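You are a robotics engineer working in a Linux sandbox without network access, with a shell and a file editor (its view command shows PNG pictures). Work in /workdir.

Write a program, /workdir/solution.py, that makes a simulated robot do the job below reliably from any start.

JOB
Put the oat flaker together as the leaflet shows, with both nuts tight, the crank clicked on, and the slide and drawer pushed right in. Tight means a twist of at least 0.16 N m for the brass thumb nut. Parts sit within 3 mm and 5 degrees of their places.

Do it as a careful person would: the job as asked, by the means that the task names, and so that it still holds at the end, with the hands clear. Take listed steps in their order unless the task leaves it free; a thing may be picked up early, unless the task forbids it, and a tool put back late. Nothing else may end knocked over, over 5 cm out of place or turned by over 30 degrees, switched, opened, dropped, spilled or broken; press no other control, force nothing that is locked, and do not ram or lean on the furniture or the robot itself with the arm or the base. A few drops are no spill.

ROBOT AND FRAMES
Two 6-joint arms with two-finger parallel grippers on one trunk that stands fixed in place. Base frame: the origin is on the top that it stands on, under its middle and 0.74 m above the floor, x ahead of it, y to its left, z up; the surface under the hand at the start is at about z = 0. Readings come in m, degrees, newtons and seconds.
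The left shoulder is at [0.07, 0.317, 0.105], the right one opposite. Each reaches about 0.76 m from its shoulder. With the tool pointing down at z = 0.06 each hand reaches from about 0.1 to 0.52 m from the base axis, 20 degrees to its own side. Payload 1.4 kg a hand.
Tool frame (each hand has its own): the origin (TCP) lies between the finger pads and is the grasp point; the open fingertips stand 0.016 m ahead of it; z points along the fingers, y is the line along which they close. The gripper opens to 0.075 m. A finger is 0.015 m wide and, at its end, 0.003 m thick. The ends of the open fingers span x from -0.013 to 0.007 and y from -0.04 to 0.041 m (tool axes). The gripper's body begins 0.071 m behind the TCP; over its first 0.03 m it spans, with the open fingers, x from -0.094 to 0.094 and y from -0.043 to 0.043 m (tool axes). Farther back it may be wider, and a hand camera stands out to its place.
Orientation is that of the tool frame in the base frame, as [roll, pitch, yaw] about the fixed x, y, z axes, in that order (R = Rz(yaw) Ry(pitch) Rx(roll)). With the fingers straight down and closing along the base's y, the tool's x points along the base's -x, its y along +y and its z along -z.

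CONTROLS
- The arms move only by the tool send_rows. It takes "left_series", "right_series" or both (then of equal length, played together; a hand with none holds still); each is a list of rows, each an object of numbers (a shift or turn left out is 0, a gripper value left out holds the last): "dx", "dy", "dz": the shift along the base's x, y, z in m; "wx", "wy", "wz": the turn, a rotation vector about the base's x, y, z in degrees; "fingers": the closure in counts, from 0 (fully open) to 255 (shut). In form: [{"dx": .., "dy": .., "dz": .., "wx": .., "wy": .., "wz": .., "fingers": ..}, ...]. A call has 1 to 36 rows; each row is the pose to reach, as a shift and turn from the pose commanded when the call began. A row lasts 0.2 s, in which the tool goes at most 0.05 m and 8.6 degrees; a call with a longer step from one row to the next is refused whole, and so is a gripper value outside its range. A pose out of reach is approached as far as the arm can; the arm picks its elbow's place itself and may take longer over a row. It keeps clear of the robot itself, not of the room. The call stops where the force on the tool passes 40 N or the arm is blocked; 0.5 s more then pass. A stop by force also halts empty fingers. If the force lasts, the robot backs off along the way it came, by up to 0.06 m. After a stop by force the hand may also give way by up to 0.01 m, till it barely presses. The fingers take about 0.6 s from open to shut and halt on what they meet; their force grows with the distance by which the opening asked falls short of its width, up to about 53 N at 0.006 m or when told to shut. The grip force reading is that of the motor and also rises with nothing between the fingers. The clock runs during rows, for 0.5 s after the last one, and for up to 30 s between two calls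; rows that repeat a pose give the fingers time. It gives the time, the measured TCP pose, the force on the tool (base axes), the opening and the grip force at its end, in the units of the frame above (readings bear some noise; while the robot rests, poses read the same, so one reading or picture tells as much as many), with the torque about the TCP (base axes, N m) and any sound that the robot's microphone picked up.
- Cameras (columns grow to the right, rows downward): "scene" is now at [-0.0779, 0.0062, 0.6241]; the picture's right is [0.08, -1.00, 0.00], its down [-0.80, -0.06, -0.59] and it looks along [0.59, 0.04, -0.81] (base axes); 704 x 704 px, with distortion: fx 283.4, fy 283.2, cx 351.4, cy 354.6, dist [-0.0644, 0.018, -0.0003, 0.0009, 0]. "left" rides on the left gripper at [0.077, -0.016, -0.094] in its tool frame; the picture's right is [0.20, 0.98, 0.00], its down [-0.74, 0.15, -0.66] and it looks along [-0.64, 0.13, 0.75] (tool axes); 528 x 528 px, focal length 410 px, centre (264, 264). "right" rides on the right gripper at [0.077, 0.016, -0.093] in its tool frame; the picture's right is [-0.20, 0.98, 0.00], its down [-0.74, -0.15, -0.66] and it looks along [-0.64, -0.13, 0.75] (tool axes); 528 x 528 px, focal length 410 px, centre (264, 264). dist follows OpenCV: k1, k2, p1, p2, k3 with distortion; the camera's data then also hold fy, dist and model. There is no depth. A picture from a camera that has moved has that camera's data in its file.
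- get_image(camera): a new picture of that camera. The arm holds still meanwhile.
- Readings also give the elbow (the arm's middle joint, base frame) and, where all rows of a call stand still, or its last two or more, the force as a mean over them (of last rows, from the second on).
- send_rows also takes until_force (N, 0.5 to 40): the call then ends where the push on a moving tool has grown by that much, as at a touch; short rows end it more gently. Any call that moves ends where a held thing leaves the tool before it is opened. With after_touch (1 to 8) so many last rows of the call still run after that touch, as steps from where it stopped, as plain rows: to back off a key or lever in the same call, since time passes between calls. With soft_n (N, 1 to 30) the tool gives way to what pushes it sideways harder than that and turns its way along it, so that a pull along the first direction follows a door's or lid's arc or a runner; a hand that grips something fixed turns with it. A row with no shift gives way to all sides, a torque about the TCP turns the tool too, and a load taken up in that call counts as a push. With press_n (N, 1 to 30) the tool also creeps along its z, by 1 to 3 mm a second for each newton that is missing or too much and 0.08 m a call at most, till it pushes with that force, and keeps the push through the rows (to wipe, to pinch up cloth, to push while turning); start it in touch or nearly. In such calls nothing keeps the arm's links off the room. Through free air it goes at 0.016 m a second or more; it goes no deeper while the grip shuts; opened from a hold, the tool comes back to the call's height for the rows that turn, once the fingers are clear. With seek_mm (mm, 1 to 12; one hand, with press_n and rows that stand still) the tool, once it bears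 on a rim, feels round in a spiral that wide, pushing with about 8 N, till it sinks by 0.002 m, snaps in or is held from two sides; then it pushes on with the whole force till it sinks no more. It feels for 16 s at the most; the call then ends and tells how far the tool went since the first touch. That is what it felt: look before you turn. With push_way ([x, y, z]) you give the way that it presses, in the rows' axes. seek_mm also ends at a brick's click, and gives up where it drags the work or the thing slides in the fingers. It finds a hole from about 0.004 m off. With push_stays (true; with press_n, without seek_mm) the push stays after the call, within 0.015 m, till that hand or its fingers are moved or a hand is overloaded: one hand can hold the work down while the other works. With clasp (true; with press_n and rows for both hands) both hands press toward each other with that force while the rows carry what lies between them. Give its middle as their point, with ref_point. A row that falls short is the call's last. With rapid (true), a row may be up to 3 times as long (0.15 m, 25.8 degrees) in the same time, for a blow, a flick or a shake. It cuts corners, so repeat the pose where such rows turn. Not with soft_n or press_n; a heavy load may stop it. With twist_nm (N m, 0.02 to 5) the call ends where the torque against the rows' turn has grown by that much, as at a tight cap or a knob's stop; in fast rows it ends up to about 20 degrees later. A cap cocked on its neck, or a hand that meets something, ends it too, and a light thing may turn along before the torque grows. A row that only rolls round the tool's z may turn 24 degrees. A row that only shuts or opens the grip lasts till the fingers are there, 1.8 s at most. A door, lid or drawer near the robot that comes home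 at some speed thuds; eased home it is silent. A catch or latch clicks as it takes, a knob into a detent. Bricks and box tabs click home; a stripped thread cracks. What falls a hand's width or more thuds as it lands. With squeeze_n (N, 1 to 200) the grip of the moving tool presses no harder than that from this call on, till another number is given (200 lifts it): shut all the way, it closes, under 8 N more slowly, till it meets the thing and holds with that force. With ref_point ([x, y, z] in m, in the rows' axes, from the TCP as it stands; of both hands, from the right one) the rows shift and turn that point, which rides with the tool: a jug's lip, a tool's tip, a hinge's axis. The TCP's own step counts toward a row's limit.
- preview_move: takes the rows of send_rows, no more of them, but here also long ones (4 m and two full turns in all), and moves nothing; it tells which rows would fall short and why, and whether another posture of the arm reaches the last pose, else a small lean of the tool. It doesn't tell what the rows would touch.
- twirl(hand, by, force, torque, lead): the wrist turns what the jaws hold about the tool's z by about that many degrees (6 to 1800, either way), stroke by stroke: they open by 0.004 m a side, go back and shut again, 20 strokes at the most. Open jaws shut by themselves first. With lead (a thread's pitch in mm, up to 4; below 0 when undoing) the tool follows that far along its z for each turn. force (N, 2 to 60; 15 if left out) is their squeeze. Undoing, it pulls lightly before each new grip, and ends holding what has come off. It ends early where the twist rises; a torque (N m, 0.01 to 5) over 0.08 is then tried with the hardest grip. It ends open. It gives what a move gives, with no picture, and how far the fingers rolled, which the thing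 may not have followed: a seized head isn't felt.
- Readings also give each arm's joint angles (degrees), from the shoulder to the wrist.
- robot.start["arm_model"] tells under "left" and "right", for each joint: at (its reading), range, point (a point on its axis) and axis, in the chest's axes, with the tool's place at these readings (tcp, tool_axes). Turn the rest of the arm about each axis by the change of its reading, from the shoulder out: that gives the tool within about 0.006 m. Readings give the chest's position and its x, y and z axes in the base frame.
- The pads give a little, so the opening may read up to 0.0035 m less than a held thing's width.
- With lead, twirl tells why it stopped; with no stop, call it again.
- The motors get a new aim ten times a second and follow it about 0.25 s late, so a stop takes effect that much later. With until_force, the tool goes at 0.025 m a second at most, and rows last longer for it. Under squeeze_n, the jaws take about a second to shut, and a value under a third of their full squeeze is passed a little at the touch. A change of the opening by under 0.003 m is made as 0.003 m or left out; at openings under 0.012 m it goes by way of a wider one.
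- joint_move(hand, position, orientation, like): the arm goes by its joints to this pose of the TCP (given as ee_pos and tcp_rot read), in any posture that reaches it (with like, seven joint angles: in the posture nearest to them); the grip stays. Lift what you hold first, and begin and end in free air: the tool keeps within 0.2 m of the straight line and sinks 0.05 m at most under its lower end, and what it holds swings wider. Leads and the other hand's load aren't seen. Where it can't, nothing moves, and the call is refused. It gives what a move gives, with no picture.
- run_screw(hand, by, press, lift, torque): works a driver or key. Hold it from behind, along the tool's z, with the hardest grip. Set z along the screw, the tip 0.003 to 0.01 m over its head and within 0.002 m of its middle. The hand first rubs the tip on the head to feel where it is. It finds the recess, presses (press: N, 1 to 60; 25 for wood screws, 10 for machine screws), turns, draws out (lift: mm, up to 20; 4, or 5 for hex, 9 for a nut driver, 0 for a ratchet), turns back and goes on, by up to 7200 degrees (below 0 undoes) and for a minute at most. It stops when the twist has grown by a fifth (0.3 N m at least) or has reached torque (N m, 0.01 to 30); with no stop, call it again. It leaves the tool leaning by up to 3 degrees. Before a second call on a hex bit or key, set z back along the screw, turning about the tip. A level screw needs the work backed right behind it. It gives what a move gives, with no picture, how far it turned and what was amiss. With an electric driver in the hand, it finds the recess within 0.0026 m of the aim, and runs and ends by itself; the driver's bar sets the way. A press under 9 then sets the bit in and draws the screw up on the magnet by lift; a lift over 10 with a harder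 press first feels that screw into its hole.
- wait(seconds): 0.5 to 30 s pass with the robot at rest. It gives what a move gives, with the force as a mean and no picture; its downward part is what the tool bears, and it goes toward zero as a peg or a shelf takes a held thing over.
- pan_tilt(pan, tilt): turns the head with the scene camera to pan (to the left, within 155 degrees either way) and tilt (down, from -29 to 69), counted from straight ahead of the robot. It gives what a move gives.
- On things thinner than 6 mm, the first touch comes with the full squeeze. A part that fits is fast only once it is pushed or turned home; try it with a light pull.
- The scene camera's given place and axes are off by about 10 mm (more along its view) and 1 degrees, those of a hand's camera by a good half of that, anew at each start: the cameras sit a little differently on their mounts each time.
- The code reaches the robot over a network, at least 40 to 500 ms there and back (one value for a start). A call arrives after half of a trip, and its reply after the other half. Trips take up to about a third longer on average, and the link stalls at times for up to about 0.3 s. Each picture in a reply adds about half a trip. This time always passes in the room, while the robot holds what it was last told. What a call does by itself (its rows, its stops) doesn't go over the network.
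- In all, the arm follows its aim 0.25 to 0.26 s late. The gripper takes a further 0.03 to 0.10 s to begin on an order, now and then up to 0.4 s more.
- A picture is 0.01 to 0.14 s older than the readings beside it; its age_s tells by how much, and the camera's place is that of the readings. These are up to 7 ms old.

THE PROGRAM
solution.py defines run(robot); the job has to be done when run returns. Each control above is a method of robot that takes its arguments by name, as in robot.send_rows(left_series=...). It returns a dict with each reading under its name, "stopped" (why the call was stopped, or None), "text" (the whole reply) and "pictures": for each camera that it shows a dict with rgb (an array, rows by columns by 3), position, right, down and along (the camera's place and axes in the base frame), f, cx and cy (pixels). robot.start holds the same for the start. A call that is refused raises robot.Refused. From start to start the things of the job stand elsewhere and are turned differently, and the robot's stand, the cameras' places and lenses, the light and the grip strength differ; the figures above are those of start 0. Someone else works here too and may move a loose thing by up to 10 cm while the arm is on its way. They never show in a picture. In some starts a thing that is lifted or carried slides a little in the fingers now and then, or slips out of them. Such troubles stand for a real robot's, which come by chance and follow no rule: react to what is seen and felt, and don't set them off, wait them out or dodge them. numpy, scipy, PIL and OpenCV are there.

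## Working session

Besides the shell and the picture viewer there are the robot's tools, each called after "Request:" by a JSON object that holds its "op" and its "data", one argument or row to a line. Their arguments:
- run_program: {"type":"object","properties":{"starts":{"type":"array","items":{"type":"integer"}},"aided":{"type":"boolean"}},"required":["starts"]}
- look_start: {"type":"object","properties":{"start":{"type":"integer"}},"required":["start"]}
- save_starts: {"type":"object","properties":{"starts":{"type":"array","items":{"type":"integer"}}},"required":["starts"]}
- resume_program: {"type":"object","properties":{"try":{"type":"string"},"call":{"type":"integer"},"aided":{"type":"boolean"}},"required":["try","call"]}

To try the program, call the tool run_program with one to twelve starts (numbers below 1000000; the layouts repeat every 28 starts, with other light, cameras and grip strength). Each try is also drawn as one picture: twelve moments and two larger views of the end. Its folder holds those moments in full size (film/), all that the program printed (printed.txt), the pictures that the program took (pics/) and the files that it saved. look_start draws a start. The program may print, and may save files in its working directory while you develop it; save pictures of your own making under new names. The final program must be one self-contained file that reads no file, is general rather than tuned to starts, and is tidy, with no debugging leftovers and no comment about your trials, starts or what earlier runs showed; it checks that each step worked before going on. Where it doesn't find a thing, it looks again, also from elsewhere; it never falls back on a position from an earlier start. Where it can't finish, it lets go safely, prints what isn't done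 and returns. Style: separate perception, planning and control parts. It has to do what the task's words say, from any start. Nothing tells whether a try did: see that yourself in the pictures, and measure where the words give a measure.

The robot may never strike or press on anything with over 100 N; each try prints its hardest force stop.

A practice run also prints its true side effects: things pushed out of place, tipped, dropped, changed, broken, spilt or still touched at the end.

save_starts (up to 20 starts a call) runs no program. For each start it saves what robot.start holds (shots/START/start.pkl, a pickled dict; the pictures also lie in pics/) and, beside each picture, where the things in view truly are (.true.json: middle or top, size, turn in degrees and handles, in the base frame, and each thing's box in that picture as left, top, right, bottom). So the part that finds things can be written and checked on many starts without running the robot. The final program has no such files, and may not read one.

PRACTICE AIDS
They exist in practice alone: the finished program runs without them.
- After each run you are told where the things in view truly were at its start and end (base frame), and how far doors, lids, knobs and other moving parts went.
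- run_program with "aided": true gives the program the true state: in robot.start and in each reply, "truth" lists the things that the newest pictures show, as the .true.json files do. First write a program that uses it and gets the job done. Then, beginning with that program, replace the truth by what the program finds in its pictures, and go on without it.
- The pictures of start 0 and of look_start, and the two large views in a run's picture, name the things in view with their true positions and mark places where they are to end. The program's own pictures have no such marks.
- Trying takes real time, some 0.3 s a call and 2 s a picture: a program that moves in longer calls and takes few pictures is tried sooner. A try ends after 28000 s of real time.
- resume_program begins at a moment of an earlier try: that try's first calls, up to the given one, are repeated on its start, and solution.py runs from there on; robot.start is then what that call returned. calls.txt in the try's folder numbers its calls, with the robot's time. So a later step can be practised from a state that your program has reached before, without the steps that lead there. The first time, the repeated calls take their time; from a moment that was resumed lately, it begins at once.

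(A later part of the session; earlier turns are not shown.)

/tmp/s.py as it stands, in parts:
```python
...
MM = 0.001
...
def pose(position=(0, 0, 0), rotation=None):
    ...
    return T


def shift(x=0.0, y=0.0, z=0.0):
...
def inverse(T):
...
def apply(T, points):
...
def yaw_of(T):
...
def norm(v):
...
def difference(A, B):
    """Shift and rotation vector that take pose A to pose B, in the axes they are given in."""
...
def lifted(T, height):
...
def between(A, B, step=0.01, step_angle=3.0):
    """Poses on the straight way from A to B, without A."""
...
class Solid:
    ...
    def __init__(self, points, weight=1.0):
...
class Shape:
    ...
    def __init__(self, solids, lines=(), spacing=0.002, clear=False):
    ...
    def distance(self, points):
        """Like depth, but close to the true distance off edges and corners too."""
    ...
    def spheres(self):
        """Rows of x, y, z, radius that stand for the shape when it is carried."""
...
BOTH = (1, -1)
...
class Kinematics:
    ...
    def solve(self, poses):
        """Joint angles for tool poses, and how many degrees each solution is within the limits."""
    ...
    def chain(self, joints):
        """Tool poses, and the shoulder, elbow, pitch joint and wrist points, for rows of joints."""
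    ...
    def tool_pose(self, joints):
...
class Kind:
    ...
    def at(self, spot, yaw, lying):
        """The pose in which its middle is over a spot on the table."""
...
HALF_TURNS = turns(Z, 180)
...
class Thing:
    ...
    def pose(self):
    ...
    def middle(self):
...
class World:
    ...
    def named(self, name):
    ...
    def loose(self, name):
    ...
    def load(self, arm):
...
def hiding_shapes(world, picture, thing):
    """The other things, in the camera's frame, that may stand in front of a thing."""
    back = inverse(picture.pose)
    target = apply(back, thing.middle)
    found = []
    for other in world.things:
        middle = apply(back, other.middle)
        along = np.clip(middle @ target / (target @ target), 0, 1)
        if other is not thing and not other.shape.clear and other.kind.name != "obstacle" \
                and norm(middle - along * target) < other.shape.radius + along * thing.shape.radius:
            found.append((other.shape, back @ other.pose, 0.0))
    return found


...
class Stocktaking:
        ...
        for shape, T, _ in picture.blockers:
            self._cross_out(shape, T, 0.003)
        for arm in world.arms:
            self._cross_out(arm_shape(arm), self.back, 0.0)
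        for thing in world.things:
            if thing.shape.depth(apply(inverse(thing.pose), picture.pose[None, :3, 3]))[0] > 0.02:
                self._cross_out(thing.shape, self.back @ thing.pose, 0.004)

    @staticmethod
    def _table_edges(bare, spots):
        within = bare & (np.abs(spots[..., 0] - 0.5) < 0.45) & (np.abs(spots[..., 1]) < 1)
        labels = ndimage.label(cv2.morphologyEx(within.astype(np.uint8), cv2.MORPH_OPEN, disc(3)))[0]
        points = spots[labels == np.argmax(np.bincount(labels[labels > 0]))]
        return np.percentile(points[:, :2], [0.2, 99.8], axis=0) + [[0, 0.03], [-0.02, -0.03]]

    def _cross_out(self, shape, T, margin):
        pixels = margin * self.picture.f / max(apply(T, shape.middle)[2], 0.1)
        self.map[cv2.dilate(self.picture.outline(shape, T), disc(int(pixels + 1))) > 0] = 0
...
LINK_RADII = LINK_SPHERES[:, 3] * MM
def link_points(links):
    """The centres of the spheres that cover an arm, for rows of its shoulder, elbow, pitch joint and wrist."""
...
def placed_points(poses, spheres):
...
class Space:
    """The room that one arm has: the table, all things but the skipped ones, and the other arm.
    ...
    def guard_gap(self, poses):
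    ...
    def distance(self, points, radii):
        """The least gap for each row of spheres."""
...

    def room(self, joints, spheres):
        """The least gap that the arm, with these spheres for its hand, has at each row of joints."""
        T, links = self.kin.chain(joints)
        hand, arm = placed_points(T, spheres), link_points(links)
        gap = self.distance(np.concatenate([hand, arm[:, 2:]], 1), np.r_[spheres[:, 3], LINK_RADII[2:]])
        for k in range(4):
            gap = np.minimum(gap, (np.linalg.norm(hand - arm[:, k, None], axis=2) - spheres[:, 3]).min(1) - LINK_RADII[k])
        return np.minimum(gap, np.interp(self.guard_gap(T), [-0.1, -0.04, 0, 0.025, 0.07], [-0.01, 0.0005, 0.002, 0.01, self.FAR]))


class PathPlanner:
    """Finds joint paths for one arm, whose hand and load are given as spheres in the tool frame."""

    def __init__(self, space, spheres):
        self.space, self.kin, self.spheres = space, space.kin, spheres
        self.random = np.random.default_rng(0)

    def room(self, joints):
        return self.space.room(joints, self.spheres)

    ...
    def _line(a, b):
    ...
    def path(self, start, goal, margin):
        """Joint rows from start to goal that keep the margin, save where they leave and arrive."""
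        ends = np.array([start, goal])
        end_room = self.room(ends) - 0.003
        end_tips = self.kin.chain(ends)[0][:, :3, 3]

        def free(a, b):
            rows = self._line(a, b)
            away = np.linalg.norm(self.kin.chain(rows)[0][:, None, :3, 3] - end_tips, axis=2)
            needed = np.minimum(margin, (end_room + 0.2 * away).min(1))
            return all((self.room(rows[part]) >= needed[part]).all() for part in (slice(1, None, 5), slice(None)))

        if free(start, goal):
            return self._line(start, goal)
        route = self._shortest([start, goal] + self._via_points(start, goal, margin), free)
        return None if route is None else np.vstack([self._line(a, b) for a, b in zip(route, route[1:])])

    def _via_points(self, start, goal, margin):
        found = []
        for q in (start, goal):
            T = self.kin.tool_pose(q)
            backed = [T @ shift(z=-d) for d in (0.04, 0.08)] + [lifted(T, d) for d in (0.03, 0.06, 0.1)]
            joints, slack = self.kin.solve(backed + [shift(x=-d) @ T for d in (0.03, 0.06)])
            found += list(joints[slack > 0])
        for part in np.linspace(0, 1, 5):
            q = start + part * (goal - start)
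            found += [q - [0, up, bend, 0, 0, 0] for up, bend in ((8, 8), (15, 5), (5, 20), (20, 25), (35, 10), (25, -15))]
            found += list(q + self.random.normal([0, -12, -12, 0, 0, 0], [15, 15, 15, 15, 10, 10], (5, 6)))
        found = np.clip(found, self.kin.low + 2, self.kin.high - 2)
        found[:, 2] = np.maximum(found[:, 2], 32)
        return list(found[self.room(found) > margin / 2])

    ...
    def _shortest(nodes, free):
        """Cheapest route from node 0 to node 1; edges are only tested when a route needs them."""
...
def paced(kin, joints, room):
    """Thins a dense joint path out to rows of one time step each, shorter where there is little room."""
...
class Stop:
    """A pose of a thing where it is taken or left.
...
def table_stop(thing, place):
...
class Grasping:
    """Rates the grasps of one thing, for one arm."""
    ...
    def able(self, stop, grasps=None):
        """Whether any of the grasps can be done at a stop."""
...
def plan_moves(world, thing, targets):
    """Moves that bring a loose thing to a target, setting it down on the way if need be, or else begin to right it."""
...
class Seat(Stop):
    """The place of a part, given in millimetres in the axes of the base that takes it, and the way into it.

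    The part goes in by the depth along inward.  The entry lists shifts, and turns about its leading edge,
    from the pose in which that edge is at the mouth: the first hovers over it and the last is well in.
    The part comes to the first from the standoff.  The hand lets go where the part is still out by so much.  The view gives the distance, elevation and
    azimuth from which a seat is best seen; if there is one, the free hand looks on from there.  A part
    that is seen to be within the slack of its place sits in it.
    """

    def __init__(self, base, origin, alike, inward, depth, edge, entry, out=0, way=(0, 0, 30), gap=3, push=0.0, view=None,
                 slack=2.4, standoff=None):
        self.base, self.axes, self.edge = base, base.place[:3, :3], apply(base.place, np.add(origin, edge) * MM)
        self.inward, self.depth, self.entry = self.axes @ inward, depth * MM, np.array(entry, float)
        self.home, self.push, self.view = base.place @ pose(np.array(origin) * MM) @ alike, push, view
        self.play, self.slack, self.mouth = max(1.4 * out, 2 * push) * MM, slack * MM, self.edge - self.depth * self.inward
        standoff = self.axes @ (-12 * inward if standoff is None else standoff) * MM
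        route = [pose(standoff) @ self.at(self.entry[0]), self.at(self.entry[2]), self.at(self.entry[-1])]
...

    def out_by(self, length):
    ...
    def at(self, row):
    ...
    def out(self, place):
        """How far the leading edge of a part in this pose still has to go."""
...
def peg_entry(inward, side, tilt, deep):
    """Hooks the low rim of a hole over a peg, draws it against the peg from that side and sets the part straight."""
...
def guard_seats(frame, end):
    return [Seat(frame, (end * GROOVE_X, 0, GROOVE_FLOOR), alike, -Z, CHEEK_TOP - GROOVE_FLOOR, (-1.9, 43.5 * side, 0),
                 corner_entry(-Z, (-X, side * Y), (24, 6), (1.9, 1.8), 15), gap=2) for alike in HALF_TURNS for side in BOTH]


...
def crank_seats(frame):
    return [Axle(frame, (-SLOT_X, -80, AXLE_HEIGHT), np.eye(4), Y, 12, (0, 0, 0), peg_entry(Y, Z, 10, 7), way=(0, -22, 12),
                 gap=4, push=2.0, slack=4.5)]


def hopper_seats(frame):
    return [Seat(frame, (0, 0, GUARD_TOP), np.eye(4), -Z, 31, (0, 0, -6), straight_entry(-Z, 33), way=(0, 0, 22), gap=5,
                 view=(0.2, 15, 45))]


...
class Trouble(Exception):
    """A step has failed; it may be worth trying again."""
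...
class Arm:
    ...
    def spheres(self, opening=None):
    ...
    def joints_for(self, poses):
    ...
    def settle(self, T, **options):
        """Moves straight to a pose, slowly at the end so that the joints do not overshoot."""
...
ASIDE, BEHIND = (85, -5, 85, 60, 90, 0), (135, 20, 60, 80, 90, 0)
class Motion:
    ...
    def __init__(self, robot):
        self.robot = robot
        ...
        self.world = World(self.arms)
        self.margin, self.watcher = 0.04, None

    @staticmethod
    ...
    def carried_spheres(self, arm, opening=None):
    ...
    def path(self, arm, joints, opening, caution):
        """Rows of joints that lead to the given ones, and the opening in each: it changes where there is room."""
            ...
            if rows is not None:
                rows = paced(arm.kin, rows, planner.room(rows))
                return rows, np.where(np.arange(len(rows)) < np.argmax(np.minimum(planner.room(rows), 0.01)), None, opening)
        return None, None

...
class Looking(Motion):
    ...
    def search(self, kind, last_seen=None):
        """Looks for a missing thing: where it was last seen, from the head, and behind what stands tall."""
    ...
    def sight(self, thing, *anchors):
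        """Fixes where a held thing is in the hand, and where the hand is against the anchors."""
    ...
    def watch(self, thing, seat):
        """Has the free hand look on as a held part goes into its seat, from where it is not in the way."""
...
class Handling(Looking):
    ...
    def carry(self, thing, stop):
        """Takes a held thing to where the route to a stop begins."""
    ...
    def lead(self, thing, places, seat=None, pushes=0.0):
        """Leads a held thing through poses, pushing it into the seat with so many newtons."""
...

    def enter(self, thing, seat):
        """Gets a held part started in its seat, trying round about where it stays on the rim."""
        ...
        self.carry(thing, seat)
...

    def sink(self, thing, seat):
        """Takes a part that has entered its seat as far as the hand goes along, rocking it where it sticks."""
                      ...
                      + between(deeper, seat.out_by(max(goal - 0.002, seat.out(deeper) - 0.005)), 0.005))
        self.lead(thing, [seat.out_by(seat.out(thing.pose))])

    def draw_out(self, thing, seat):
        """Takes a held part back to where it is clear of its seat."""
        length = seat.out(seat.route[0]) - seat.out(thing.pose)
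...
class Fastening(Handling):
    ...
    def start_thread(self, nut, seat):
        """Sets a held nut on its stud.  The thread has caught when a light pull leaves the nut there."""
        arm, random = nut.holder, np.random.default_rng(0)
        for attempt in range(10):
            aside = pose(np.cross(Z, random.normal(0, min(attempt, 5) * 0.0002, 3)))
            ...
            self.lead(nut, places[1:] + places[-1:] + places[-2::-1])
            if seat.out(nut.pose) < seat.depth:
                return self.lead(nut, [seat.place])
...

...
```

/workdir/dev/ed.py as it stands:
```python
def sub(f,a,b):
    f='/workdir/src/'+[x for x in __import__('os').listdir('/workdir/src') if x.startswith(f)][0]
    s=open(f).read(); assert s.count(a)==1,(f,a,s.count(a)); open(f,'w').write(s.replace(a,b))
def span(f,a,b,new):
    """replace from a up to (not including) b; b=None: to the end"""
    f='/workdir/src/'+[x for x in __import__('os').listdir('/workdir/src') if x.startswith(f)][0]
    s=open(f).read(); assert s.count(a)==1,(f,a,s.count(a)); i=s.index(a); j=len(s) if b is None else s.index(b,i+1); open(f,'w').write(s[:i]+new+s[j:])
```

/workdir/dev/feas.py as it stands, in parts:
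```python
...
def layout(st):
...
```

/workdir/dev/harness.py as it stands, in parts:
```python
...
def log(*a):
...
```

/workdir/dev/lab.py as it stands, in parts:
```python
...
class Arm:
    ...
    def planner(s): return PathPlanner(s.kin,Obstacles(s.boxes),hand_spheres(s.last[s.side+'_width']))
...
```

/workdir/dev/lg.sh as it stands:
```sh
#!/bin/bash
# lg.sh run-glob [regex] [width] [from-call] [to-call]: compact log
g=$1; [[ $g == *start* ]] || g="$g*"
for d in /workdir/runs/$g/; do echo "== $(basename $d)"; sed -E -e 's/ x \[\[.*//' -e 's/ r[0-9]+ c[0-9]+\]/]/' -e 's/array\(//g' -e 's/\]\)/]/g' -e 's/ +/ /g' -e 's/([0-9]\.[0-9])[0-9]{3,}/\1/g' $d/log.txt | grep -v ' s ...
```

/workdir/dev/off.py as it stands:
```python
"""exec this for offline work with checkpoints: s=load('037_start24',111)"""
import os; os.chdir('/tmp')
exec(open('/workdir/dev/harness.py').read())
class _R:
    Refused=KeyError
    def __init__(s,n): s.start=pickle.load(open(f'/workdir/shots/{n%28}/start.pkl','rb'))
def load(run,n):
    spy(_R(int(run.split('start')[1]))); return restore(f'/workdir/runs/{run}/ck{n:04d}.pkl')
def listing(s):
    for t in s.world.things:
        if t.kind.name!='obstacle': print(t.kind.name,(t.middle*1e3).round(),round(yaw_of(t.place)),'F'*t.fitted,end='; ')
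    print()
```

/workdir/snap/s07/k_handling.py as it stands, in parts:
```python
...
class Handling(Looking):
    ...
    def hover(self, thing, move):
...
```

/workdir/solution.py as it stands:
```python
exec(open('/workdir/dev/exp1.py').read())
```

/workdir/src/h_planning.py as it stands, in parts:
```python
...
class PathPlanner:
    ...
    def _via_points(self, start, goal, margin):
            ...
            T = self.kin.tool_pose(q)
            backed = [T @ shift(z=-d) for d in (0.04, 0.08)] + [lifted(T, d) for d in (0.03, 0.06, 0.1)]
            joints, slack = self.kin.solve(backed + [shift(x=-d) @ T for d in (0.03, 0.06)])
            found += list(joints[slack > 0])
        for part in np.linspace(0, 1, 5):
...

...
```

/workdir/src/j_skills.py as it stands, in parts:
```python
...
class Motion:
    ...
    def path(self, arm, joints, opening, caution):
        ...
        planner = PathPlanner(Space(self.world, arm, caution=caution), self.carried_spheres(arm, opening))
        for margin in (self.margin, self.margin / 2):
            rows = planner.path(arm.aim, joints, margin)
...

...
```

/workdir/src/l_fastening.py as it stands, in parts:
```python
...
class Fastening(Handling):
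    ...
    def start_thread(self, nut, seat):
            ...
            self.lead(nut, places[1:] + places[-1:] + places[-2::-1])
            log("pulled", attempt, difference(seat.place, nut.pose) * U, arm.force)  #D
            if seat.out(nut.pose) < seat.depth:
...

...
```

```bash
cd /workdir; cat > dev/sunk.py <<'EOF'
import sys,glob,re,collections
D=collections.defaultdict(list)
for run in sys.argv[1:]:
    for f in sorted(glob.glob(f'/workdir/runs/{run}*/log.txt')):
        last=None;n=0
        for l in open(f):
            m=re.search(r'\] moves ([a-z ]+) \[',l)
            if m: part=m.group(1)
            m=re.search(r'sunk \S+ short (\S+)',l)
            if m: last=m.group(1);n+=1
            elif last: D[part].append(last+('*%d'%n if n>1 else '')); last=None;n=0
for k,v in D.items(): print(k,' '.join(v))
EOF
python3 dev/sunk.py 049 047_start41 047_start66; N=12 dev/lg.sh 049_start49 'moves|hover|entered|closed|sight' 150 690 708; python3 dev/ov.py 049_start49 3 520 o0703 o0707 o0722
```

```text
bush 0.2*2 -0.6 0.4*2 -1.2*2 0.2 0.6 -0.5 0.3 1.1 0.6 0.3 1.3*6 0.1 0.4 -0.9 0.2 -0.6 0.9 -1.2 0.9 1.2*6 0.6 -0.5 -0.1 0.2 1.7*6 0.0*2 -1.1*3 -0.3 0.0 0.1*2 -0.7 0.2 -0.3 0.6 0.5 -0.4 -0.1*2 0.2*2 2.5*2 0.8
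short roller 1.4*6 2.5*6 2.3*6 1.8*6 1.8*6 1.8*6 1.3*6 3.4*6 2.3*6 1.8*6
long roller 0.6 2.2*6 1.9*6 2.6*6 1.0*3 1.9*6 2.5*6 1.8*6 2.6*6 0.9*4
guard 0.1 -0.0 -0.4 -0.5 0.2 0.3 -0.0 1.2*4 -0.7 -0.1 -0.4 -0.1 -0.4 0.1 0.0 0.8 -0.3 0.6 0.7 -0.2
clamp 0.8 1.5*6 0.9 0.2 1.5*6 0.6 0.5 1.7*6 0.8 0.8 1.0 0.9 0.7 0.6 1.5*6 0.3 1.0*4 1.1 0.6 0.2
crank -1.1 6.9*6 0.1*2 0.6*2 -0.4 -1.0 -0.1*2 -1.5 -0.7 -1.0 0.7*2
hopper 0.6 0.8 0.7 1.2*2 1.0*2 1.8*6 0.5*5 0.6 0.9 0.4 0.0
slide -0.3 3.9 -0.9 5.0*3 -1.6 6.4*2 5.6 -1.4 -1.7 6.6*6
drawer 1.2 -0.4 -1.3 0.2 -0.1 -1.0 0.6 -1.4 -1.8 0.5
lid 0.0 0.6 0.7 0.9 0.1 0.7 0.7 0.8 0.6 0.6
== 049_start49
[695 1234s] moves crank [140.4 -79.42 31.72] [('right', 147, [-0. , 0.91, -0.43], [328.23, -78.88])]
[700 1240s] closed 19.0 20.0 [-0.36 -0.68 0.03 0.26 0.15 0.11] [ 0. -0.4 1.7]
[702 1242s] fit sight crank 0.86/149
[705 1247s] fit sight crank 0.67/150 frame 0.88/137
[707 1249s] fit sight crank 0.67/149 frame 0.89/124
[707 1249s] hover [ 1.43 -2. -0.66 0.14 -0.13 -0.22]
[708 1252s] entered 0 short 2.2 [ 0.23 -2.16 0.77 -0.22 -0.21 -0.15] [ 0.8 -1.9 0.5]
```

View /workdir/view/a.png

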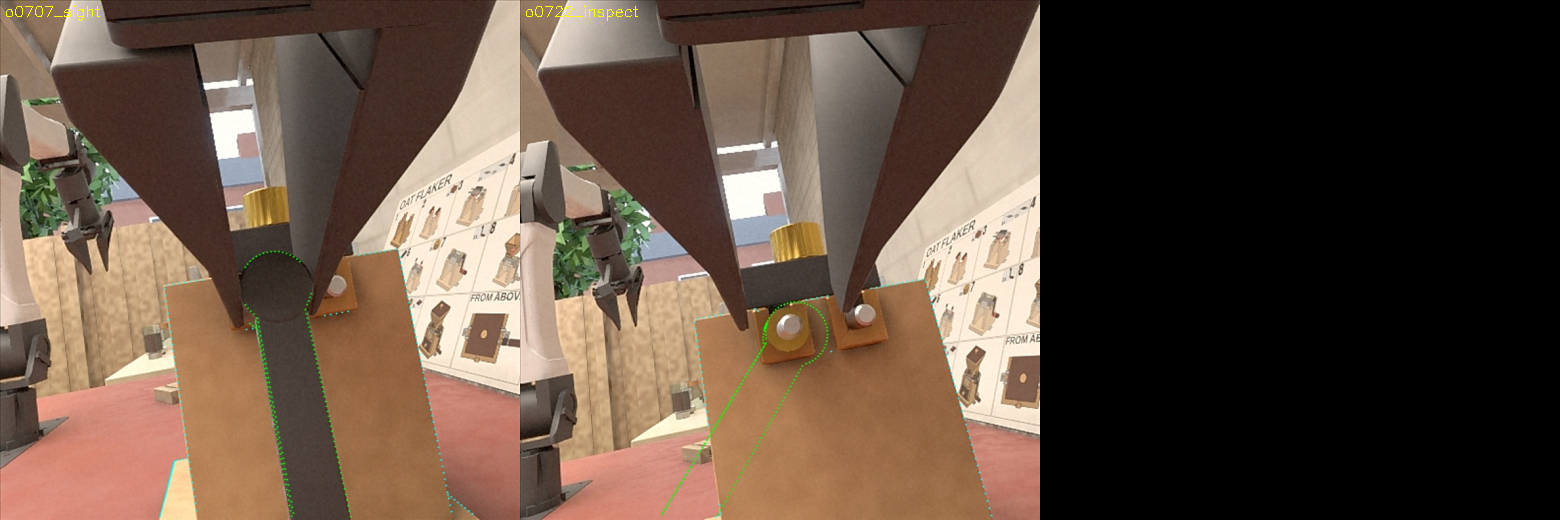

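```bash
cd /workdir; N=9 dev/lg.sh 049_start54 'moves|TROUBLE|locate|shove' 170 125 150; N=16 dev/lg.sh 049_start54 'moves|TROUBLE|error|sunk|entered|inspect|CHECK' 140 745 790; N=6 dev/lg.sh 049_start49 '' 200 849 866;  N=6 dev/lg.sh 049_start52 '' 200 696 712; N=14 dev/lg.sh 049_start51 'hover|entered|sunk|error|stopped|TROUB|moves' 130 60 110
```

```text
== 049_start54
[128 245s] fit locate bush bush 0.12/221
[133 259s] fit locate bush bush 0.78/395
[133 259s] TROUBLE front left bush no hand can take the bush
[136 266s] fit locate bush bush 0.82/305
[136 266s] moves bush [500.65 420.3 10.54] [('left', 64, [ 0.34, -0.01, -0.94], [341.53, 47.83])]
== 049_start54
[745 1431s] entered 0 short 11.6 [ 1.15 0.64 11.61 1.12 -1.27 -0.2 ] [ 0.8 -0.5 3.4]
[746 1432s] sunk 1.5 short 9.8 [ 0.82 0.94 9.84 1.01 -1.03 -0.29] [ 0.1 -0.9 3.8]
[747 1435s] sunk 3 short 9.1 [ 0.75 1.79 9.06 1.32 -0.39 -0.48] [ 1.3 -1.5 5.8]
[748 1437s] sunk 3 short 9.8 [ 1.76 1.37 9.75 1.15 -1.4 -0.22] [-1.2 -2.3 0.8]
[749 1439s] sunk 4 short 5.3 [ 3.89 0.29 5.35 0.87 -1.28 -0.17] [-1. -0.7 -1.6]
[750 1442s] sunk 4 short 0.5 [ 6.24 -0.14 0.49 0.3 -1.88 -0.05] [-2.6 -1. -3.5]
[755 1446s] fit inspect hopper 0.67/992 frame 0.76/229
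[755 1446s] error hopper [ 8.4 -0.89 0.11 -0.28 -1.6 0.08]
[761 1458s] fit inspect hopper 0.86/582 frame 0.84/245
[761 1458s] error hopper [ 8.62 -0.35 -0.28 0.18 -1.36 -0.08]
[766 1469s] fit inspect hopper 0.78/795 frame 0.80/156
[766 1469s] error hopper [ 9.1 -1.1 -1.06 0.21 -1.02 -0.14]
[766 1469s] TROUBLE hopper the hopper sits badly
[771 1480s] fit inspect hopper 0.82/693 frame 0.77/163
[771 1480s] error hopper [ 9. -0.38 -0.99 -0.14 -0.86 -0.09]
[776 1491s] fit inspect hopper 0.81/758 frame 0.80/166
== 049_start49
[851 1492s] fit locate slide slide 0.89/308
[851 1492s] moves slide [156.65 16.21 8.6 ] [('left', 6, [ 0.5 , 0. , -0.87], [261.9 , 1.85])]
[854 1496s] fit before grasp slide 0.79/270
[856 1499s] TROUBLE slide the hand cannot get at the slide
[860 1502s] fit locate slide slide 0.85/348
[860 1502s] moves slide [168.35 10.57 8.6 ] [('left', 6, [ 0.5 , 0. , -0.87], [261.9 , 1.85])]
== 049_start52
[696 1150s] fit locate drawer drawer 0.84/506
[696 1150s] moves drawer [ 377.68 -307.8 28.24] [('left', 61, [ 0.03, -0.87, -0.5 ], [255.01, 109.53])]
[701 1162s] fit before grasp drawer 0.68/250
[703 1166s] TROUBLE drawer the hand cannot get at the drawer
[708 1178s] fit locate drawer drawer 0.87/558
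[708 1178s] moves drawer [ 377.95 -308.85 28.25] [('left', 61, [ 0.03, -0.87, -0.5 ], [255.01, 109.53])]
== 049_start51
[65 106s] moves bush [ 243.47 -110.34 10.55] [('left', 87, [ 0.5 , 0.01, -0.87], [372.96, 103.34])]
[76 125s] call send_rows {} stopped: stopped in row 3 (left hand): the held thing left the tool; the commanded pose is now the mea
[85 140s] error bush [-0.19 0.02 16.03 -0.56 0.14 0.03]
[90 150s] TROUBLE back left bush the bush sits badly
[98 164s] TROUBLE back left bush the bush is not in its place
[107 183s] moves bush [ 254.92 -103.45 10.55] [('left', 87, [ 0.5 , 0.01, -0.87], [372.96, 103.34])]
```

```bash
cd /workdir; cat > /tmp/e.py <<'EOF'
exec(open('/workdir/dev/ed.py').read())
span('h_planning','    def room(self, joints, spheres):','class PathPlanner','''    def gaps(self, joints, spheres):
        """For each row of joints, the least gap that the arm has with these spheres for its hand, and its guard gap."""
        T, links = self.kin.chain(joints)
        hand, arm = placed_points(T, spheres), link_points(links)
        gap = self.distance(np.concatenate([hand, arm[:, 2:]], 1), np.r_[spheres[:, 3], LINK_RADII[2:]])
        for k in range(4):
            lengths = np.linalg.norm(hand - arm[:, k, None], axis=2)
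            gap = np.minimum(gap, (lengths - spheres[:, 3]).min(1) - LINK_RADII[k])
        return np.c_[gap, self.guard_gap(T)]

    def room(self, joints, spheres):
        """The two gaps in one figure, in which a small guard gap is a drawback but no bar."""
        gap, guard = self.gaps(joints, spheres).T
        return np.minimum(gap, np.interp(guard, [-0.1, -0.04, 0, 0.025, 0.07], [-0.01, 0.0005, 0.002, 0.01, self.FAR]))


''')
span('h_planning','    def room(self, joints):','    @staticmethod\n    def _line','''    def gaps(self, joints):
        return self.space.gaps(joints, self.spheres)

''')
span('h_planning','        end_room = self.room(ends)','        return None if route is None','''        end_gaps, end_tips = self.gaps(ends) - 0.003, self.kin.chain(ends)[0][:, :3, 3]
        caution = np.array([0, self.space.caution])

        def clear(rows):
            away = np.linalg.norm(self.kin.chain(rows)[0][:, None, :3, 3] - end_tips, axis=2)
            near_ends = (end_gaps + (0.2 + 8 * caution) * away[..., None]).min(1)
            return (self.gaps(rows) >= np.minimum([margin, margin + 0.014], near_ends)).all(1)

        def free(a, b):
            rows = self._line(a, b)
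            return clear(rows[1::5]).all() and clear(rows).all()

        if free(start, goal):
            return self._line(start, goal)
        points = self._via_points(start, goal)
        route = self._shortest([start, goal, *points[clear(points)]], free)
''')
sub('h_planning','def _via_points(self, start, goal, margin):','def _via_points(self, start, goal):')
sub('h_planning','        return list(found[self.room(found) > margin / 2])','        return found')
sub('h_planning','for d in (0.03, 0.06, 0.1)]','for d in (0.015, 0.03, 0.06, 0.1)]')
sub('h_planning','[shift(x=-d) @ T for d in (0.03, 0.06)]','[shift(x=d) @ T for d in (-0.06, -0.03, 0.04)]')
sub('j_','''                rows = paced(arm.kin, rows, planner.room(rows))
                return rows, np.where(np.arange(len(rows)) < np.argmax(np.minimum(planner.room(rows), 0.01)), None, opening)
''','''                rows = paced(arm.kin, rows, planner.gaps(rows)[:, 0])
                roomy = np.argmax(np.minimum(planner.gaps(rows)[:, 0], 0.01))
                return rows, [None] * roomy + [opening] * (len(rows) - roomy)
''')
sub('j_','        self.margin, self.watcher = 0.04, None\n','        self.margin, self.watcher, self.random = 0.04, None, np.random.default_rng(0)\n')
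# seats
sub('h_seats','slack=2.4, standoff=None):','slack=2.4, standoff=None, lag=None):')
sub('h_seats','''        standoff = self.axes''','''        self.lag = lag * MM if lag else 0.4 * (self.depth - self.out(self.at(self.entry[-1])))
        standoff = self.axes''')
span('h_seats','    The part goes in by the depth along inward.','    """\n\n    def __init__(self, base','''    The part goes in by the depth along inward.  The entry lists shifts, and turns about its leading edge,
    from the pose in which that edge is at the mouth: the first, which is reached from the standoff, hovers
    over it, and the last is well in.  A part that stays behind that by more than the lag has caught on the
    rim.  The hand lets go where the part is still out by so much.  The view gives the distance, elevation
    and azimuth from which a seat is best seen; if there is one, the free hand looks on from there.  A part
    that is seen to be within the slack of its place sits in it.
''')
sub('h_seats','(24, 6), (1.9, 1.8), 15), gap=2) for alike in HALF_TURNS for side in BOTH]','(24, 6), (1.9, 1.8), 15), gap=2, slack=4)\n            for alike in HALF_TURNS for side in BOTH]')
sub('h_seats','view=(0.2, 15, 45))]','view=(0.2, 15, 45), lag=6)]')
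sub('h_seats','peg_entry(Y, Z, 10, 7)','peg_entry(Y, Z, 10, 9)')
span('k_','    def enter(','    def sink(','''    def hover(self, thing, seat, misses):
        """Brings a held part over the mouth of its seat and gives the poses that lead in from there.

        They make up for the misses of earlier tries, to which this one's is added, and stray a little at random.
        """
        stray = np.cross(seat.inward, self.random.normal(0, min(len(misses), 8) * 0.00015, 3))
        places = [pose(stray - sum(misses) / (len(misses) + 0.5)) @ seat.at(row) for row in seat.entry]
        thing.holder.settle(places[0] @ inverse(thing.grip))
        self.sight(thing, seat.base)
        misses.append(np.clip(difference(places[0], thing.pose)[:3], -0.004, 0.004))
        log("hover", difference(seat.at(seat.entry[0]), thing.pose) * U, misses[-1] * 1e3)  #D
        log("sag", thing.holder.joints - thing.holder.aim, thing.holder.heading)  #D
        return places

    def enter(self, thing, seat):
        """Gets a held part started in its seat, trying again where it stays on the rim."""
        misses = []
        self.carry(thing, seat)
        for attempt in range(8):
            if attempt == (0 if seat.view else 2):
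                self.watch(thing, seat)
            if attempt == 0:
                self.sight(thing, seat.base)
            places = self.hover(thing, seat, misses)
            self.lead(thing, places[1:] + places[-1:], seat, np.r_[np.zeros(len(places) - 3), 0.5, 1, 1] * seat.push)
            short = seat.out(thing.pose) - seat.out(seat.route[-1])
            log("entered", attempt, "short %.1f" % (short * 1e3), difference(seat.route[-1], thing.pose) * U, thing.holder.force)  #D
            if short < seat.lag:
                return
            clear = pose(-0.006 * seat.inward) @ thing.pose
            self.lead(thing, [clear] + between(clear, seat.route[0], 0.004, 4))
        raise Trouble("the %s does not go in" % thing.kind.name)

''')
sub('k_','''        self.lead(thing, [seat.out_by(seat.out(thing.pose))])
''','''        self.lead(thing, [seat.out_by(seat.out(thing.pose))])
        if seat.out(thing.pose) > 1.2 * goal + 0.005:
            raise Trouble("the %s sticks" % thing.kind.name)
''')
span('l_','        arm, random = nut.holder','            if seat.out(nut.pose) < seat.depth','''        misses = []
        for attempt in range(10):
            self.carry(nut, seat)
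            self.sight(nut, seat.base)
            places = self.hover(nut, seat, misses)
            self.lead(nut, places[1:] + places[-1:] + places[-2::-1])
            log("pulled", attempt, difference(seat.place, nut.pose) * U, nut.holder.force)  #D
''')
sub('l_','for attempt in range(10):','for _ in range(10):')
sub('l_','log("pulled", attempt,','log("pulled", len(misses) - 1,')
EOF
python3 /tmp/e.py; python3 dev/build.py /tmp/s.py | head -8; grep -h 'entered' runs/049*/log.txt | wc -l; for r in runs/049*/log.txt; do awk '/CHECKPOINT crank/{f=1} /CHECKPOINT hopper/{f=0} f&&/entered/{printf "%s ",$8}' $r; done; echo;  for r in runs/049*/log.txt; do awk '/CHECKPOINT right nut/{f=1} /CHECKPOINT crank/{f=0} f&&/entered/{printf "%s ",$8}' $r; done; cat > /tmp/t.py <<'EOF'
exec(open('/workdir/dev/off.py').read())
s=load('049_start50',627); w=s.world; th=w.loose('slide')[0]
seats=[st for st in s.steps if st.name=='slide'][0].seats(w)
for arm,g in ((s.right,6),(s.left,6)):
    s.left.read_pose,s.right.read_pose=[a.nominal.tool_pose(np.array(ASIDE)*[sg,1,1,1,1,1]) for a,sg in zip(s.arms,BOTH)]
    for a in s.arms: a.aim=a.joints
    th.holder,th.grip=arm,inverse(th.kind.grasps[g]); arm.opening=.029
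    for seat in seats:
      for c in (0,.02,.04):
        t0=time.time(); q=arm.joints_for([seat.route[0]@th.kind.grasps[g]]); rows,o=s.path(arm,q[0],None,c)
        print(arm.side,c,Space(w,arm).gaps(q,s.carried_spheres(arm))*1e3,None if rows is None else (len(rows),Space(w,arm).gaps(rows,s.carried_spheres(arm))[-6:,1]*1e3),'%.1f'%(time.time()-t0))
    th.holder=None
EOF
python3 /tmp/t.py
```

```text
undefined set()
unused defs set()
unused globals set()
set-only attrs set()
unused local align {'best'}
unused local resting {'_place'}
lines 2853 long [534, 636, 1074, 1342, 1390, 1906, 1916, 1937, 2118, 2307, 2348, 2555, 2742]
175
2.6 2.8 2.7 25.6 3.2 3.2 24.8 7.3 11.6 2.7 2.9 
-0.5 2.2 -2.5 -1.8 -1.8 -2.0 -2.2 -2.5 5.0 4.9 4.5 -1.9 right 0 [[13.33 57.04]] None 1.1
right 0.02 [[13.33 57.04]] None 1.2
right 0.04 [[13.33 57.04]] None 1.3
right 0 [[ 6.1  55.54]] None 0.6
right 0.02 [[ 6.1  55.54]] None 0.6
right 0.04 [[ 6.1  55.54]] None 0.6
left 0 [[ 6.83 57.09]] None 0.6
left 0.02 [[ 6.83 57.09]] None 0.6
left 0.04 [[ 6.83 57.09]] None 0.6
left 0 [[10.99 56.01]] None 1.5
left 0.02 [[10.99 56.01]] None 1.5
left 0.04 [[10.99 56.01]] None 1.4
```

```bash
cd /workdir; cat > /tmp/t.py <<'EOF'
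exec(open('/workdir/dev/off.py').read())
s=load('049_start50',627); w=s.world; th=w.loose('slide')[0]; listing(s)
seats=[st for st in s.steps if st.name=='slide'][0].seats(w)
for arm,g in ((s.right,6),):
    s.left.read_pose,s.right.read_pose=[a.nominal.tool_pose(np.array(ASIDE)*[sg,1,1,1,1,1]) for a,sg in zip(s.arms,BOTH)]
    for a in s.arms: a.aim=a.joints
    th.holder,th.grip=arm,inverse(th.kind.grasps[g]); arm.opening=.029
    seat=seats[0]; T=seat.route[0]@th.kind.grasps[g]; sp=Space(w,arm); sph=s.carried_spheres(arm)
    print(T[:3,3]*1e3, 'start',sp.gaps(arm.aim[None],sph)*1e3)
    for d in (X,-X,Y,-Y,Z,-Z):
        q,sl=arm.kin.solve([pose(d*k)@T for k in (0.01,.02,.04,.08)]); print(d,(sp.gaps(q,sph)*1e3).T.round().tolist(),sl.round())
    q=arm.kin.solve([T])[0]
    for t in w.things:
        if t is th: continue
        o=Space(w,arm,[u for u in w.things if u is not t]); gp=o.gaps(q,sph)[0,0]
        if gp<.04: print(t.kind.name,t.middle*1e3,gp*1e3)
EOF
python3 /tmp/t.py
```

```text
nut [344.  47. 155.] 29 F; slide [ 380. -333.    9.] 143 ; drawer [ 178. -417.   28.] -50 ; bush [358. -56. 119.] -1 F; bush [360.  47. 119.] 179 F; frame [335.  -4.  79.] -1 ; lid [ 584. -300.   19.] 62 ; hopper [343.  -3. 189.] -1 F; bush [329.  48. 119.] -1 F; clamp [342. -55. 135.] -1 F; leaflet [662. 298. 132.] -1 ; clamp [344.  47. 135.] -1 F; bowl [ 655. -542.   37.] -2 ; bush [327. -55. 119.] 179 F; crank [ 326. -121.   80.] -1 F; roller rest [409. 195.  12.] -15 ; long roller [328. -10. 117.] -1 F; short roller [359.  -4. 117.] -1 F; guard block [286. 344.   9.] 167 ; guard [381.  -5. 109.] -1 F; guard [305.  -3. 109.] -1 F; nut [342. -55. 155.] -16 F; 
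[187.81   7.6  161.58] start [[ 60.  197.8]]
[1. 0. 0.] [[6.0, -4.0, -6.0, -8.0], [64.0, 71.0, 86.0, 120.0]] [14. 15. 18. 24.]
[-1. -0. -0.] [[5.0, -3.0, -7.0, -45.0], [52.0, 46.0, 38.0, 16.0]] [11.  9.  6. -1.]
[0. 1. 0.] [[16.0, 17.0, 18.0, 21.0], [60.0, 63.0, 72.0, 96.0]] [12. 11.  9.  4.]
[-0. -1. -0.] [[11.0, 11.0, 11.0, 15.0], [56.0, 55.0, 57.0, 70.0]] [13. 14. 14. 16.]
[0. 0. 1.] [[14.0, 14.0, 8.0, -2.0], [65.0, 73.0, 90.0, 95.0]] [10.  8.  3. -7.]
[-0. -0. -1.] [[14.0, 14.0, 14.0, 14.0], [50.0, 44.0, 32.0, 21.0]] [15. 17. 21. 30.]
obstacle [-42.5   0.  350. ] 13.504640556445358
frame [335.5   -3.87  78.66] 35.09716999704066
hopper [342.77  -3.25 188.82] 16.00523057743656
clamp [342.47 -55.3  135.1 ] 37.71142085159621
clamp [344.15  47.29 135.12] 34.14118683759528
guard [305.18  -3.38 108.64] 29.037765346998935
```

```bash
cd /workdir; cat > /tmp/e.py <<'EOF'
exec(open('/workdir/dev/ed.py').read())
span('h_planning','            backed = [T @','            found += list(joints[slack > 0])','''            ways = (-T[:3, 2], Z, -X, X, Y, -Y)
            joints, slack = self.kin.solve([pose(d * way) @ T for way in ways for d in (0.02, 0.05, 0.1)])
''')
sub('j_','for margin in (self.margin, self.margin / 2):','for margin in self.margin * np.array([1, 0.5, 0.25]):')
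sub('h_seats','lag=6)]','lag=6.5)]')
EOF
python3 /tmp/e.py; cat > /tmp/t.py <<'EOF'
exec(open('/workdir/dev/off.py').read())
s=load('049_start50',627); w=s.world; th=w.loose('slide')[0]
seats=[st for st in s.steps if st.name=='slide'][0].seats(w)
for arm,g in ((s.right,6),(s.left,6)):
    s.left.read_pose,s.right.read_pose=[a.nominal.tool_pose(np.array(ASIDE)*[sg,1,1,1,1,1]) for a,sg in zip(s.arms,BOTH)]
    for a in s.arms: a.aim=a.joints
    th.holder,th.grip=arm,inverse(th.kind.grasps[g]); arm.opening=.029
    for seat in seats+[table_stop(th,th.kind.at(np.array([.16,.02,0]),0,th.kind.lying[0]))]:
      for c in (0,.02):
        t0=time.time(); q=arm.joints_for([seat.route[0]@th.kind.grasps[g]]); rows,o=s.path(arm,q[0],None,c)
        print(arm.side,c,Space(w,arm).gaps(q,s.carried_spheres(arm))*1e3,None if rows is None else (len(rows),Space(w,arm).gaps(rows,s.carried_spheres(arm))[-8:,0]*1e3),'%.1f'%(time.time()-t0))
    th.holder=None
s=load('049_start54',sorted(int(f[-8:-4]) for f in glob.glob('/workdir/runs/049_start54/ck*'))[2]); w=s.world
th=max(w.loose('bush'),key=lambda t:t.middle[1]); seats=s.steps[2].seats(w); print(th.middle*1e3,yaw_of(th.place),[t.middle*1e3 for t in w.named('leaflet')])
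r=np.random.default_rng(1); P=th.place; out=[]
for k in range(12):
    th.place=th.kind.at(np.array([.50065,.4203,0])+r.normal(0,.003,3),yaw_of(P)+r.normal(0,3),th.kind.lying[0]); m=plan_moves(w,th,seats); out.append(m and [(x.arm.side[0],x.grasp) for x in m])
print(out)
EOF
python3 /tmp/t.py
```

```text
right 0 [[13.33 57.04]] (22, array([43.24, 33.61, 29.58, 17.78, 11.52, 11.63, 11.12, 13.33])) 1.6
right 0.02 [[13.33 57.04]] (22, array([43.24, 33.61, 29.58, 17.78, 11.52, 11.63, 11.12, 13.33])) 1.6
right 0 [[ 6.1  55.54]] (21, array([58.75, 37.91, 29.4 , 22.73, 14.15, 12.13,  7.24,  6.1 ])) 2.3
right 0.02 [[ 6.1  55.54]] (21, array([58.75, 37.91, 29.4 , 22.73, 14.15, 12.13,  7.24,  6.1 ])) 2.2
right 0 [[-17.86 -30.31]] (41, array([ 33.05,  22.33,  13.49,   5.99,  -0.09,  -5.84, -11.76, -17.86])) 1.5
right 0.02 [[-17.86 -30.31]] (41, array([ 33.05,  22.33,  13.49,   5.99,  -0.09,  -5.84, -11.76, -17.86])) 1.2
left 0 [[ 6.83 57.09]] (21, array([60.  , 51.57, 34.91, 26.9 , 19.59, 14.12,  8.03,  6.83])) 0.7
left 0.02 [[ 6.83 57.09]] (21, array([60.  , 51.57, 34.91, 26.9 , 19.59, 14.12,  8.03,  6.83])) 0.8
left 0 [[10.99 56.01]] (22, array([46.76, 36.82, 32.68, 18.57, 10.82, 10.84, 10.32, 10.99])) 2.4
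left 0.02 [[10.99 56.01]] (22, array([46.76, 36.82, 32.68, 18.57, 10.82, 10.84, 10.32, 10.99])) 2.5
left 0 [[-39.86 -31.38]] (32, array([  7.19,   7.37,  -3.94, -14.7 , -25.61, -36.64, -39.75, -39.86])) 0.3
left 0.02 [[-39.86 -31.38]] (25, array([ 13.65,   0.92,  -8.55, -18.16, -28.04, -34.45, -37.41, -39.86])) 0.3
[492.8  440.02  10.55] 33.85518151289213 [array([671.24, 271.99, 132.16])]
[[('l', 64)], [('l', 64)], [('l', 64)], [('l', 64)], [('l', 64)], [('l', 64)], [('l', 64)], [('l', 64)], [('l', 64)], [('l', 64)], [('l', 64)], [('l', 64)]]
```

```bash
cd /workdir; cat src/g_survey.py | sed -n 1,153p; cat > /tmp/t.py <<'EOF'
exec(open('/workdir/dev/feas.py').read().split("if __name__")[0])
r=np.random.default_rng(0); res=[]
for k in range(36):
    st=int(r.integers(28)); s=layout(st); w=s.world; th=w.loose('bush')[0]
    x=r.uniform(-60,25); y=r.uniform(-22,22); li=int(r.integers(4))
    th.place=lifted(th.kind.at(apply(w.frame.place,[x*MM,y*MM,0]),r.uniform(0,360),th.kind.lying[li]),BASE_TOP*MM)
    gs=[Grasping(w,a,th) for a in w.arms]; src=Stop(th.place,[-0.012,0,0.012],0.003)
    res.append((round(x),round(w.frame.place[1,3]*1e3),li,any(g.able(src) for g in gs)))
print(sorted(res))
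EOF
python3 /tmp/t.py
```

```text
# =====================================================================================
# Perception: taking stock of the table
# =====================================================================================


def disc(radius):
    return cv2.getStructuringElement(cv2.MORPH_ELLIPSE, (2 * radius + 1,) * 2)


def best_apart(rated, kind, count):
    """The best of some pairs of a score and a pose, leaving out those that are much the same."""
    chosen = []
    for _, place in sorted(rated, key=lambda pair: -pair[0]):
        if len(chosen) < count and all(norm(apply(place - other, kind.shape.middle)) > 0.15 * kind.shape.radius
                                       or np.abs(place - other)[:3, :3].max() > 0.1 for other in chosen):
            chosen.append(place)
    return chosen


class Stocktaking:
    """Explains what stands out from the table in one picture, thing by thing.

    Its map is 1 where something is still unexplained, -1 on the bare table and 0 where nothing can be told,
    as beyond the table's far edge.
    """

    def __init__(self, world, picture):
        self.world, self.picture, self.back = world, picture, inverse(picture.pose)
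        bare = (picture.tints[..., 0] > 0.72) & (np.abs(picture.tints[..., 1]) < 0.12)
        self.map = np.where(bare, -1, 1).astype(np.float32)
        spots = picture.on_table(np.dstack(np.meshgrid(*[np.arange(picture.size)] * 2)))
        if world.table is None:
            world.table = self._table_edges(bare, spots)
        self.beyond = (spots[..., 0] > world.table[1, 0]).astype(np.float32)
        self.map[((spots[..., :2] < world.table[0]) | (spots[..., :2] > world.table[1])).any(-1)] = 0
        for shape, T, _ in picture.blockers:
            self._cross_out(shape, T, 0.003)
        for arm in world.arms:
            self._cross_out(arm_shape(arm), self.back, 0.0)
        for thing in world.things:
            if thing.shape.depth(apply(inverse(thing.pose), picture.pose[None, :3, 3]))[0] > 0.02:
                self._cross_out(thing.shape, self.back @ thing.pose, 0.004)

    @staticmethod
    def _table_edges(bare, spots):
        within = bare & (np.abs(spots[..., 0] - 0.5) < 0.45) & (np.abs(spots[..., 1]) < 1)
        labels = ndimage.label(cv2.morphologyEx(within.astype(np.uint8), cv2.MORPH_OPEN, disc(3)))[0]
        points = spots[labels == np.argmax(np.bincount(labels[labels > 0]))]
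        return np.percentile(points[:, :2], [0.2, 99.8], axis=0) + [[0, 0.03], [-0.02, -0.03]]

    def _cross_out(self, shape, T, margin):
        pixels = margin * self.picture.f / max(apply(T, shape.middle)[2], 0.1)
        self.map[cv2.dilate(self.picture.outline(shape, T), disc(int(pixels + 1))) > 0] = 0

    def _seeds(self, kind, lying, count):
        """Spots on the table where there is a patch of about the right size."""
        step = max(0.004, kind.shape.radius / 4)
        xs, ys = (np.arange(low, high, step) for low, high in self.world.table.T)
        spots = np.array([(x, y, min(apply(lying, kind.shape.middle)[2], 0.065)) for x in xs for y in ys])
        points = apply(self.back, spots)
        keep = (points[:, 2] > 0.05) & self.picture.inside(self.picture.project(points))
        spots, points = spots[keep], points[keep]
        pixels, radii = self.picture.project(points), kind.shape.radius * self.picture.f / points[:, 2:]
        sums = cv2.integral(np.maximum(self.map, 0))

        def mean(part):
            (a, b), (c, d) = (np.clip(pixels + sign * part * radii + 1, 0, self.picture.size).astype(int).T for sign in BOTH)
            return (sums[b, a] - sums[b, c] - sums[d, a] + sums[d, c]) / np.maximum((a - c) * (b - d), 1)

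        merit, chosen = mean(0.5) - 1.3 * mean(1.6) + 0.5 * mean(1.0), []
        while len(chosen) < count and len(merit) and merit.max() > 0.03:
            chosen.append(spots[np.argmax(merit)])
            merit[np.linalg.norm(spots - chosen[-1], axis=1) < kind.shape.radius] = 0
        return chosen

    def _slide(self, shape, place, window):
        """Slides a shape's outline over the map; gives the best contrast and the pose that has it."""
        T = self.back @ place
        pixels, middle = self.picture.project(apply(T, shape.corners)), apply(place, shape.middle)
        extent = np.ptp(pixels, axis=0).max()
        scale = 1 + int(extent // 60)
        reach = int(window * extent / scale)
        corner = np.floor(pixels.min(0)) - 4 * scale
        width, height = (np.ptp(pixels, axis=0) / scale).astype(int) + 10
        inside = self.picture.outline(shape, T, np.zeros((height, width), np.uint8), corner, scale)
        around = cv2.dilate(inside, disc(3)) - inside
        inside, around = ((mask / max(2 * mask.sum(), 1)).astype(np.float32) for mask in (inside, around))
        warp = np.c_[scale * np.eye(2), corner - reach * scale + (scale - 1) / 2]

        def overlap(image, kernel):
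            patch = cv2.warpAffine(image, warp, (width + 2 * reach, height + 2 * reach),
                                   flags=cv2.INTER_LINEAR | cv2.WARP_INVERSE_MAP)
            return cv2.matchTemplate(patch, kernel, cv2.TM_CCORR)

        tall = overlap(self.beyond, inside) if middle[2] > 0.03 else 0
        _, contrast, _, best = cv2.minMaxLoc(overlap(self.map, inside - around) + tall)
        pixel = self.picture.project(apply(self.back, middle)) + scale * (np.array(best) - reach)
        return contrast, pose(self.picture.on_table(pixel, middle[2]) - middle) @ place

    def _fitted(self, kind, place):
        """The pose that the picture's edges make of a guess, and how well they bear it out."""
        thing = Thing(kind, place)
        pixels = kind.shape.radius * self.picture.f / apply(self.back, thing.middle)[2]
        reaches = (20, 8) * int(pixels > 60) + (8,) * int(pixels > 25) + (5, 3, 2, 2)
        fit = Adjustment(self.world, [self.picture], {thing: ON_TABLE * (1 + (pixels > 60))}, hands=HAND_SPREADS / 100,
                         reaches=reaches)
        return fit.poses[thing], fit.support[thing]

    def _score(self, kind, place, support):
        outline = self.picture.outline(kind.shape, self.back @ place) > 0
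        fresh = outline & (self.map > 0)
        if fresh.sum() < 0.15 * outline.sum() or not fresh.any():
            return 0.0
        odd = 0.0 if kind.tint is None else max(0.0, norm(self.picture.tints[fresh].mean(0) - kind.tint) - 0.15)
        return self._slide(kind.shape, place, 0)[0] + 0.7 * support - odd

    def candidates(self, kind, tumbled):
        """Fitted poses, each with its support, for a kind of thing that lies as it was set out, or has tumbled."""
        found = []
        for lying in kind.lying if tumbled else kind.lying[:1]:
            for spot in self._seeds(kind, lying, 6 + kind.count):
                yaws = kind.yaws(lying, 15, 180 if tumbled else kind.facing)
                trials = [self._slide(kind.shape, kind.at(spot, yaw, lying), 0.3) for yaw in yaws]
                found += sorted(trials, key=lambda pair: -pair[0])[:3]
        found = [self._slide(kind.shape, place, 0.1) for place in best_apart(found, kind, 24)]
        return [self._fitted(kind, place) for place in best_apart(found, kind, 4 + 4 * kind.count)]

    def find(self, kinds, tumbled=False, least=0.7):
        """Lets the missing kinds compete for what is unexplained, and adds the winners to the world."""
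        entries = [[np.inf, kind, *found] for kind in filter(self.world.missing, kinds)
                   for found in self.candidates(kind, tumbled)]
        while entries:
            entry = max(entries, key=lambda each: each[0])
            bound, kind, place, support = entry
            entry[0] = self._score(kind, place, support) if self.world.missing(kind) else 0.0
            if entry[0] < least:
                entries = [each for each in entries if each is not entry]
            elif entry[0] >= bound:
                log('found', kind.name, round(entry[0], 2), apply(place, kind.shape.middle) * 1e3) if self.world.frame or entry[0] < 1 else 0  #D
                self.world.add(kind.name, place).tumbled = tumbled
                self._cross_out(kind.shape, self.back @ place, 0.004)

    def find_all(self):
        """The first stocktaking: everything lies as it was set out, the rollers and guards on their stands."""
        for least in (1.1, 1.0, 0.85, 0.7):
            self.find(SET_OUT, least=least)


def arm_shape(arm):
    """A rough hull of an arm's links, in the base frame."""
    joints = [arm.kin.mount[:3, 3], *arm.kin.chain(arm.joints)[1][0]]
    ball = np.vstack([sign * np.eye(3) for sign in BOTH] + [np.array(list(itertools.product(BOTH, repeat=3))) * 0.58]) * 0.042
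    return Shape([Solid(np.vstack([a + ball, b + ball]) / MM, 0) for a, b in zip(joints, joints[1:])])
[(-59, 49, 2, True), (-57, -94, 3, True), (-55, 3, 3, True), (-54, 49, 3, False), (-51, 65, 1, False), (-49, -94, 0, False), (-43, -1, 1, False), (-40, 11, 1, False), (-39, -3, 1, False), (-37, 54, 2, False), (-35, 4, 0, True), (-33, -100, 2, False), (-27, -99, 2, False), (-23, -100, 1, False), (-18, 54, 3, True), (-14, -91, 1, False), (-14, -43, 3, False), (-12, -3, 3, False), (-10, -43, 2, False), (-7, -111, 3, False), (-5, -4, 2, False), (-3, 49, 1, False), (1, 109, 0, False), (2, -43, 1, False), (2, -1, 0, False), (2, 5, 0, False), (8, 109, 1, False), (11, 65, 0, False), (13, 109, 0, False), (16, -94, 1, False), (16, -3, 1, False), (18, 107, 3, False), (19, 10, 2, False), (21, -94, 1, False), (23, -4, 0, False), (25, 10, 2, False)]
```

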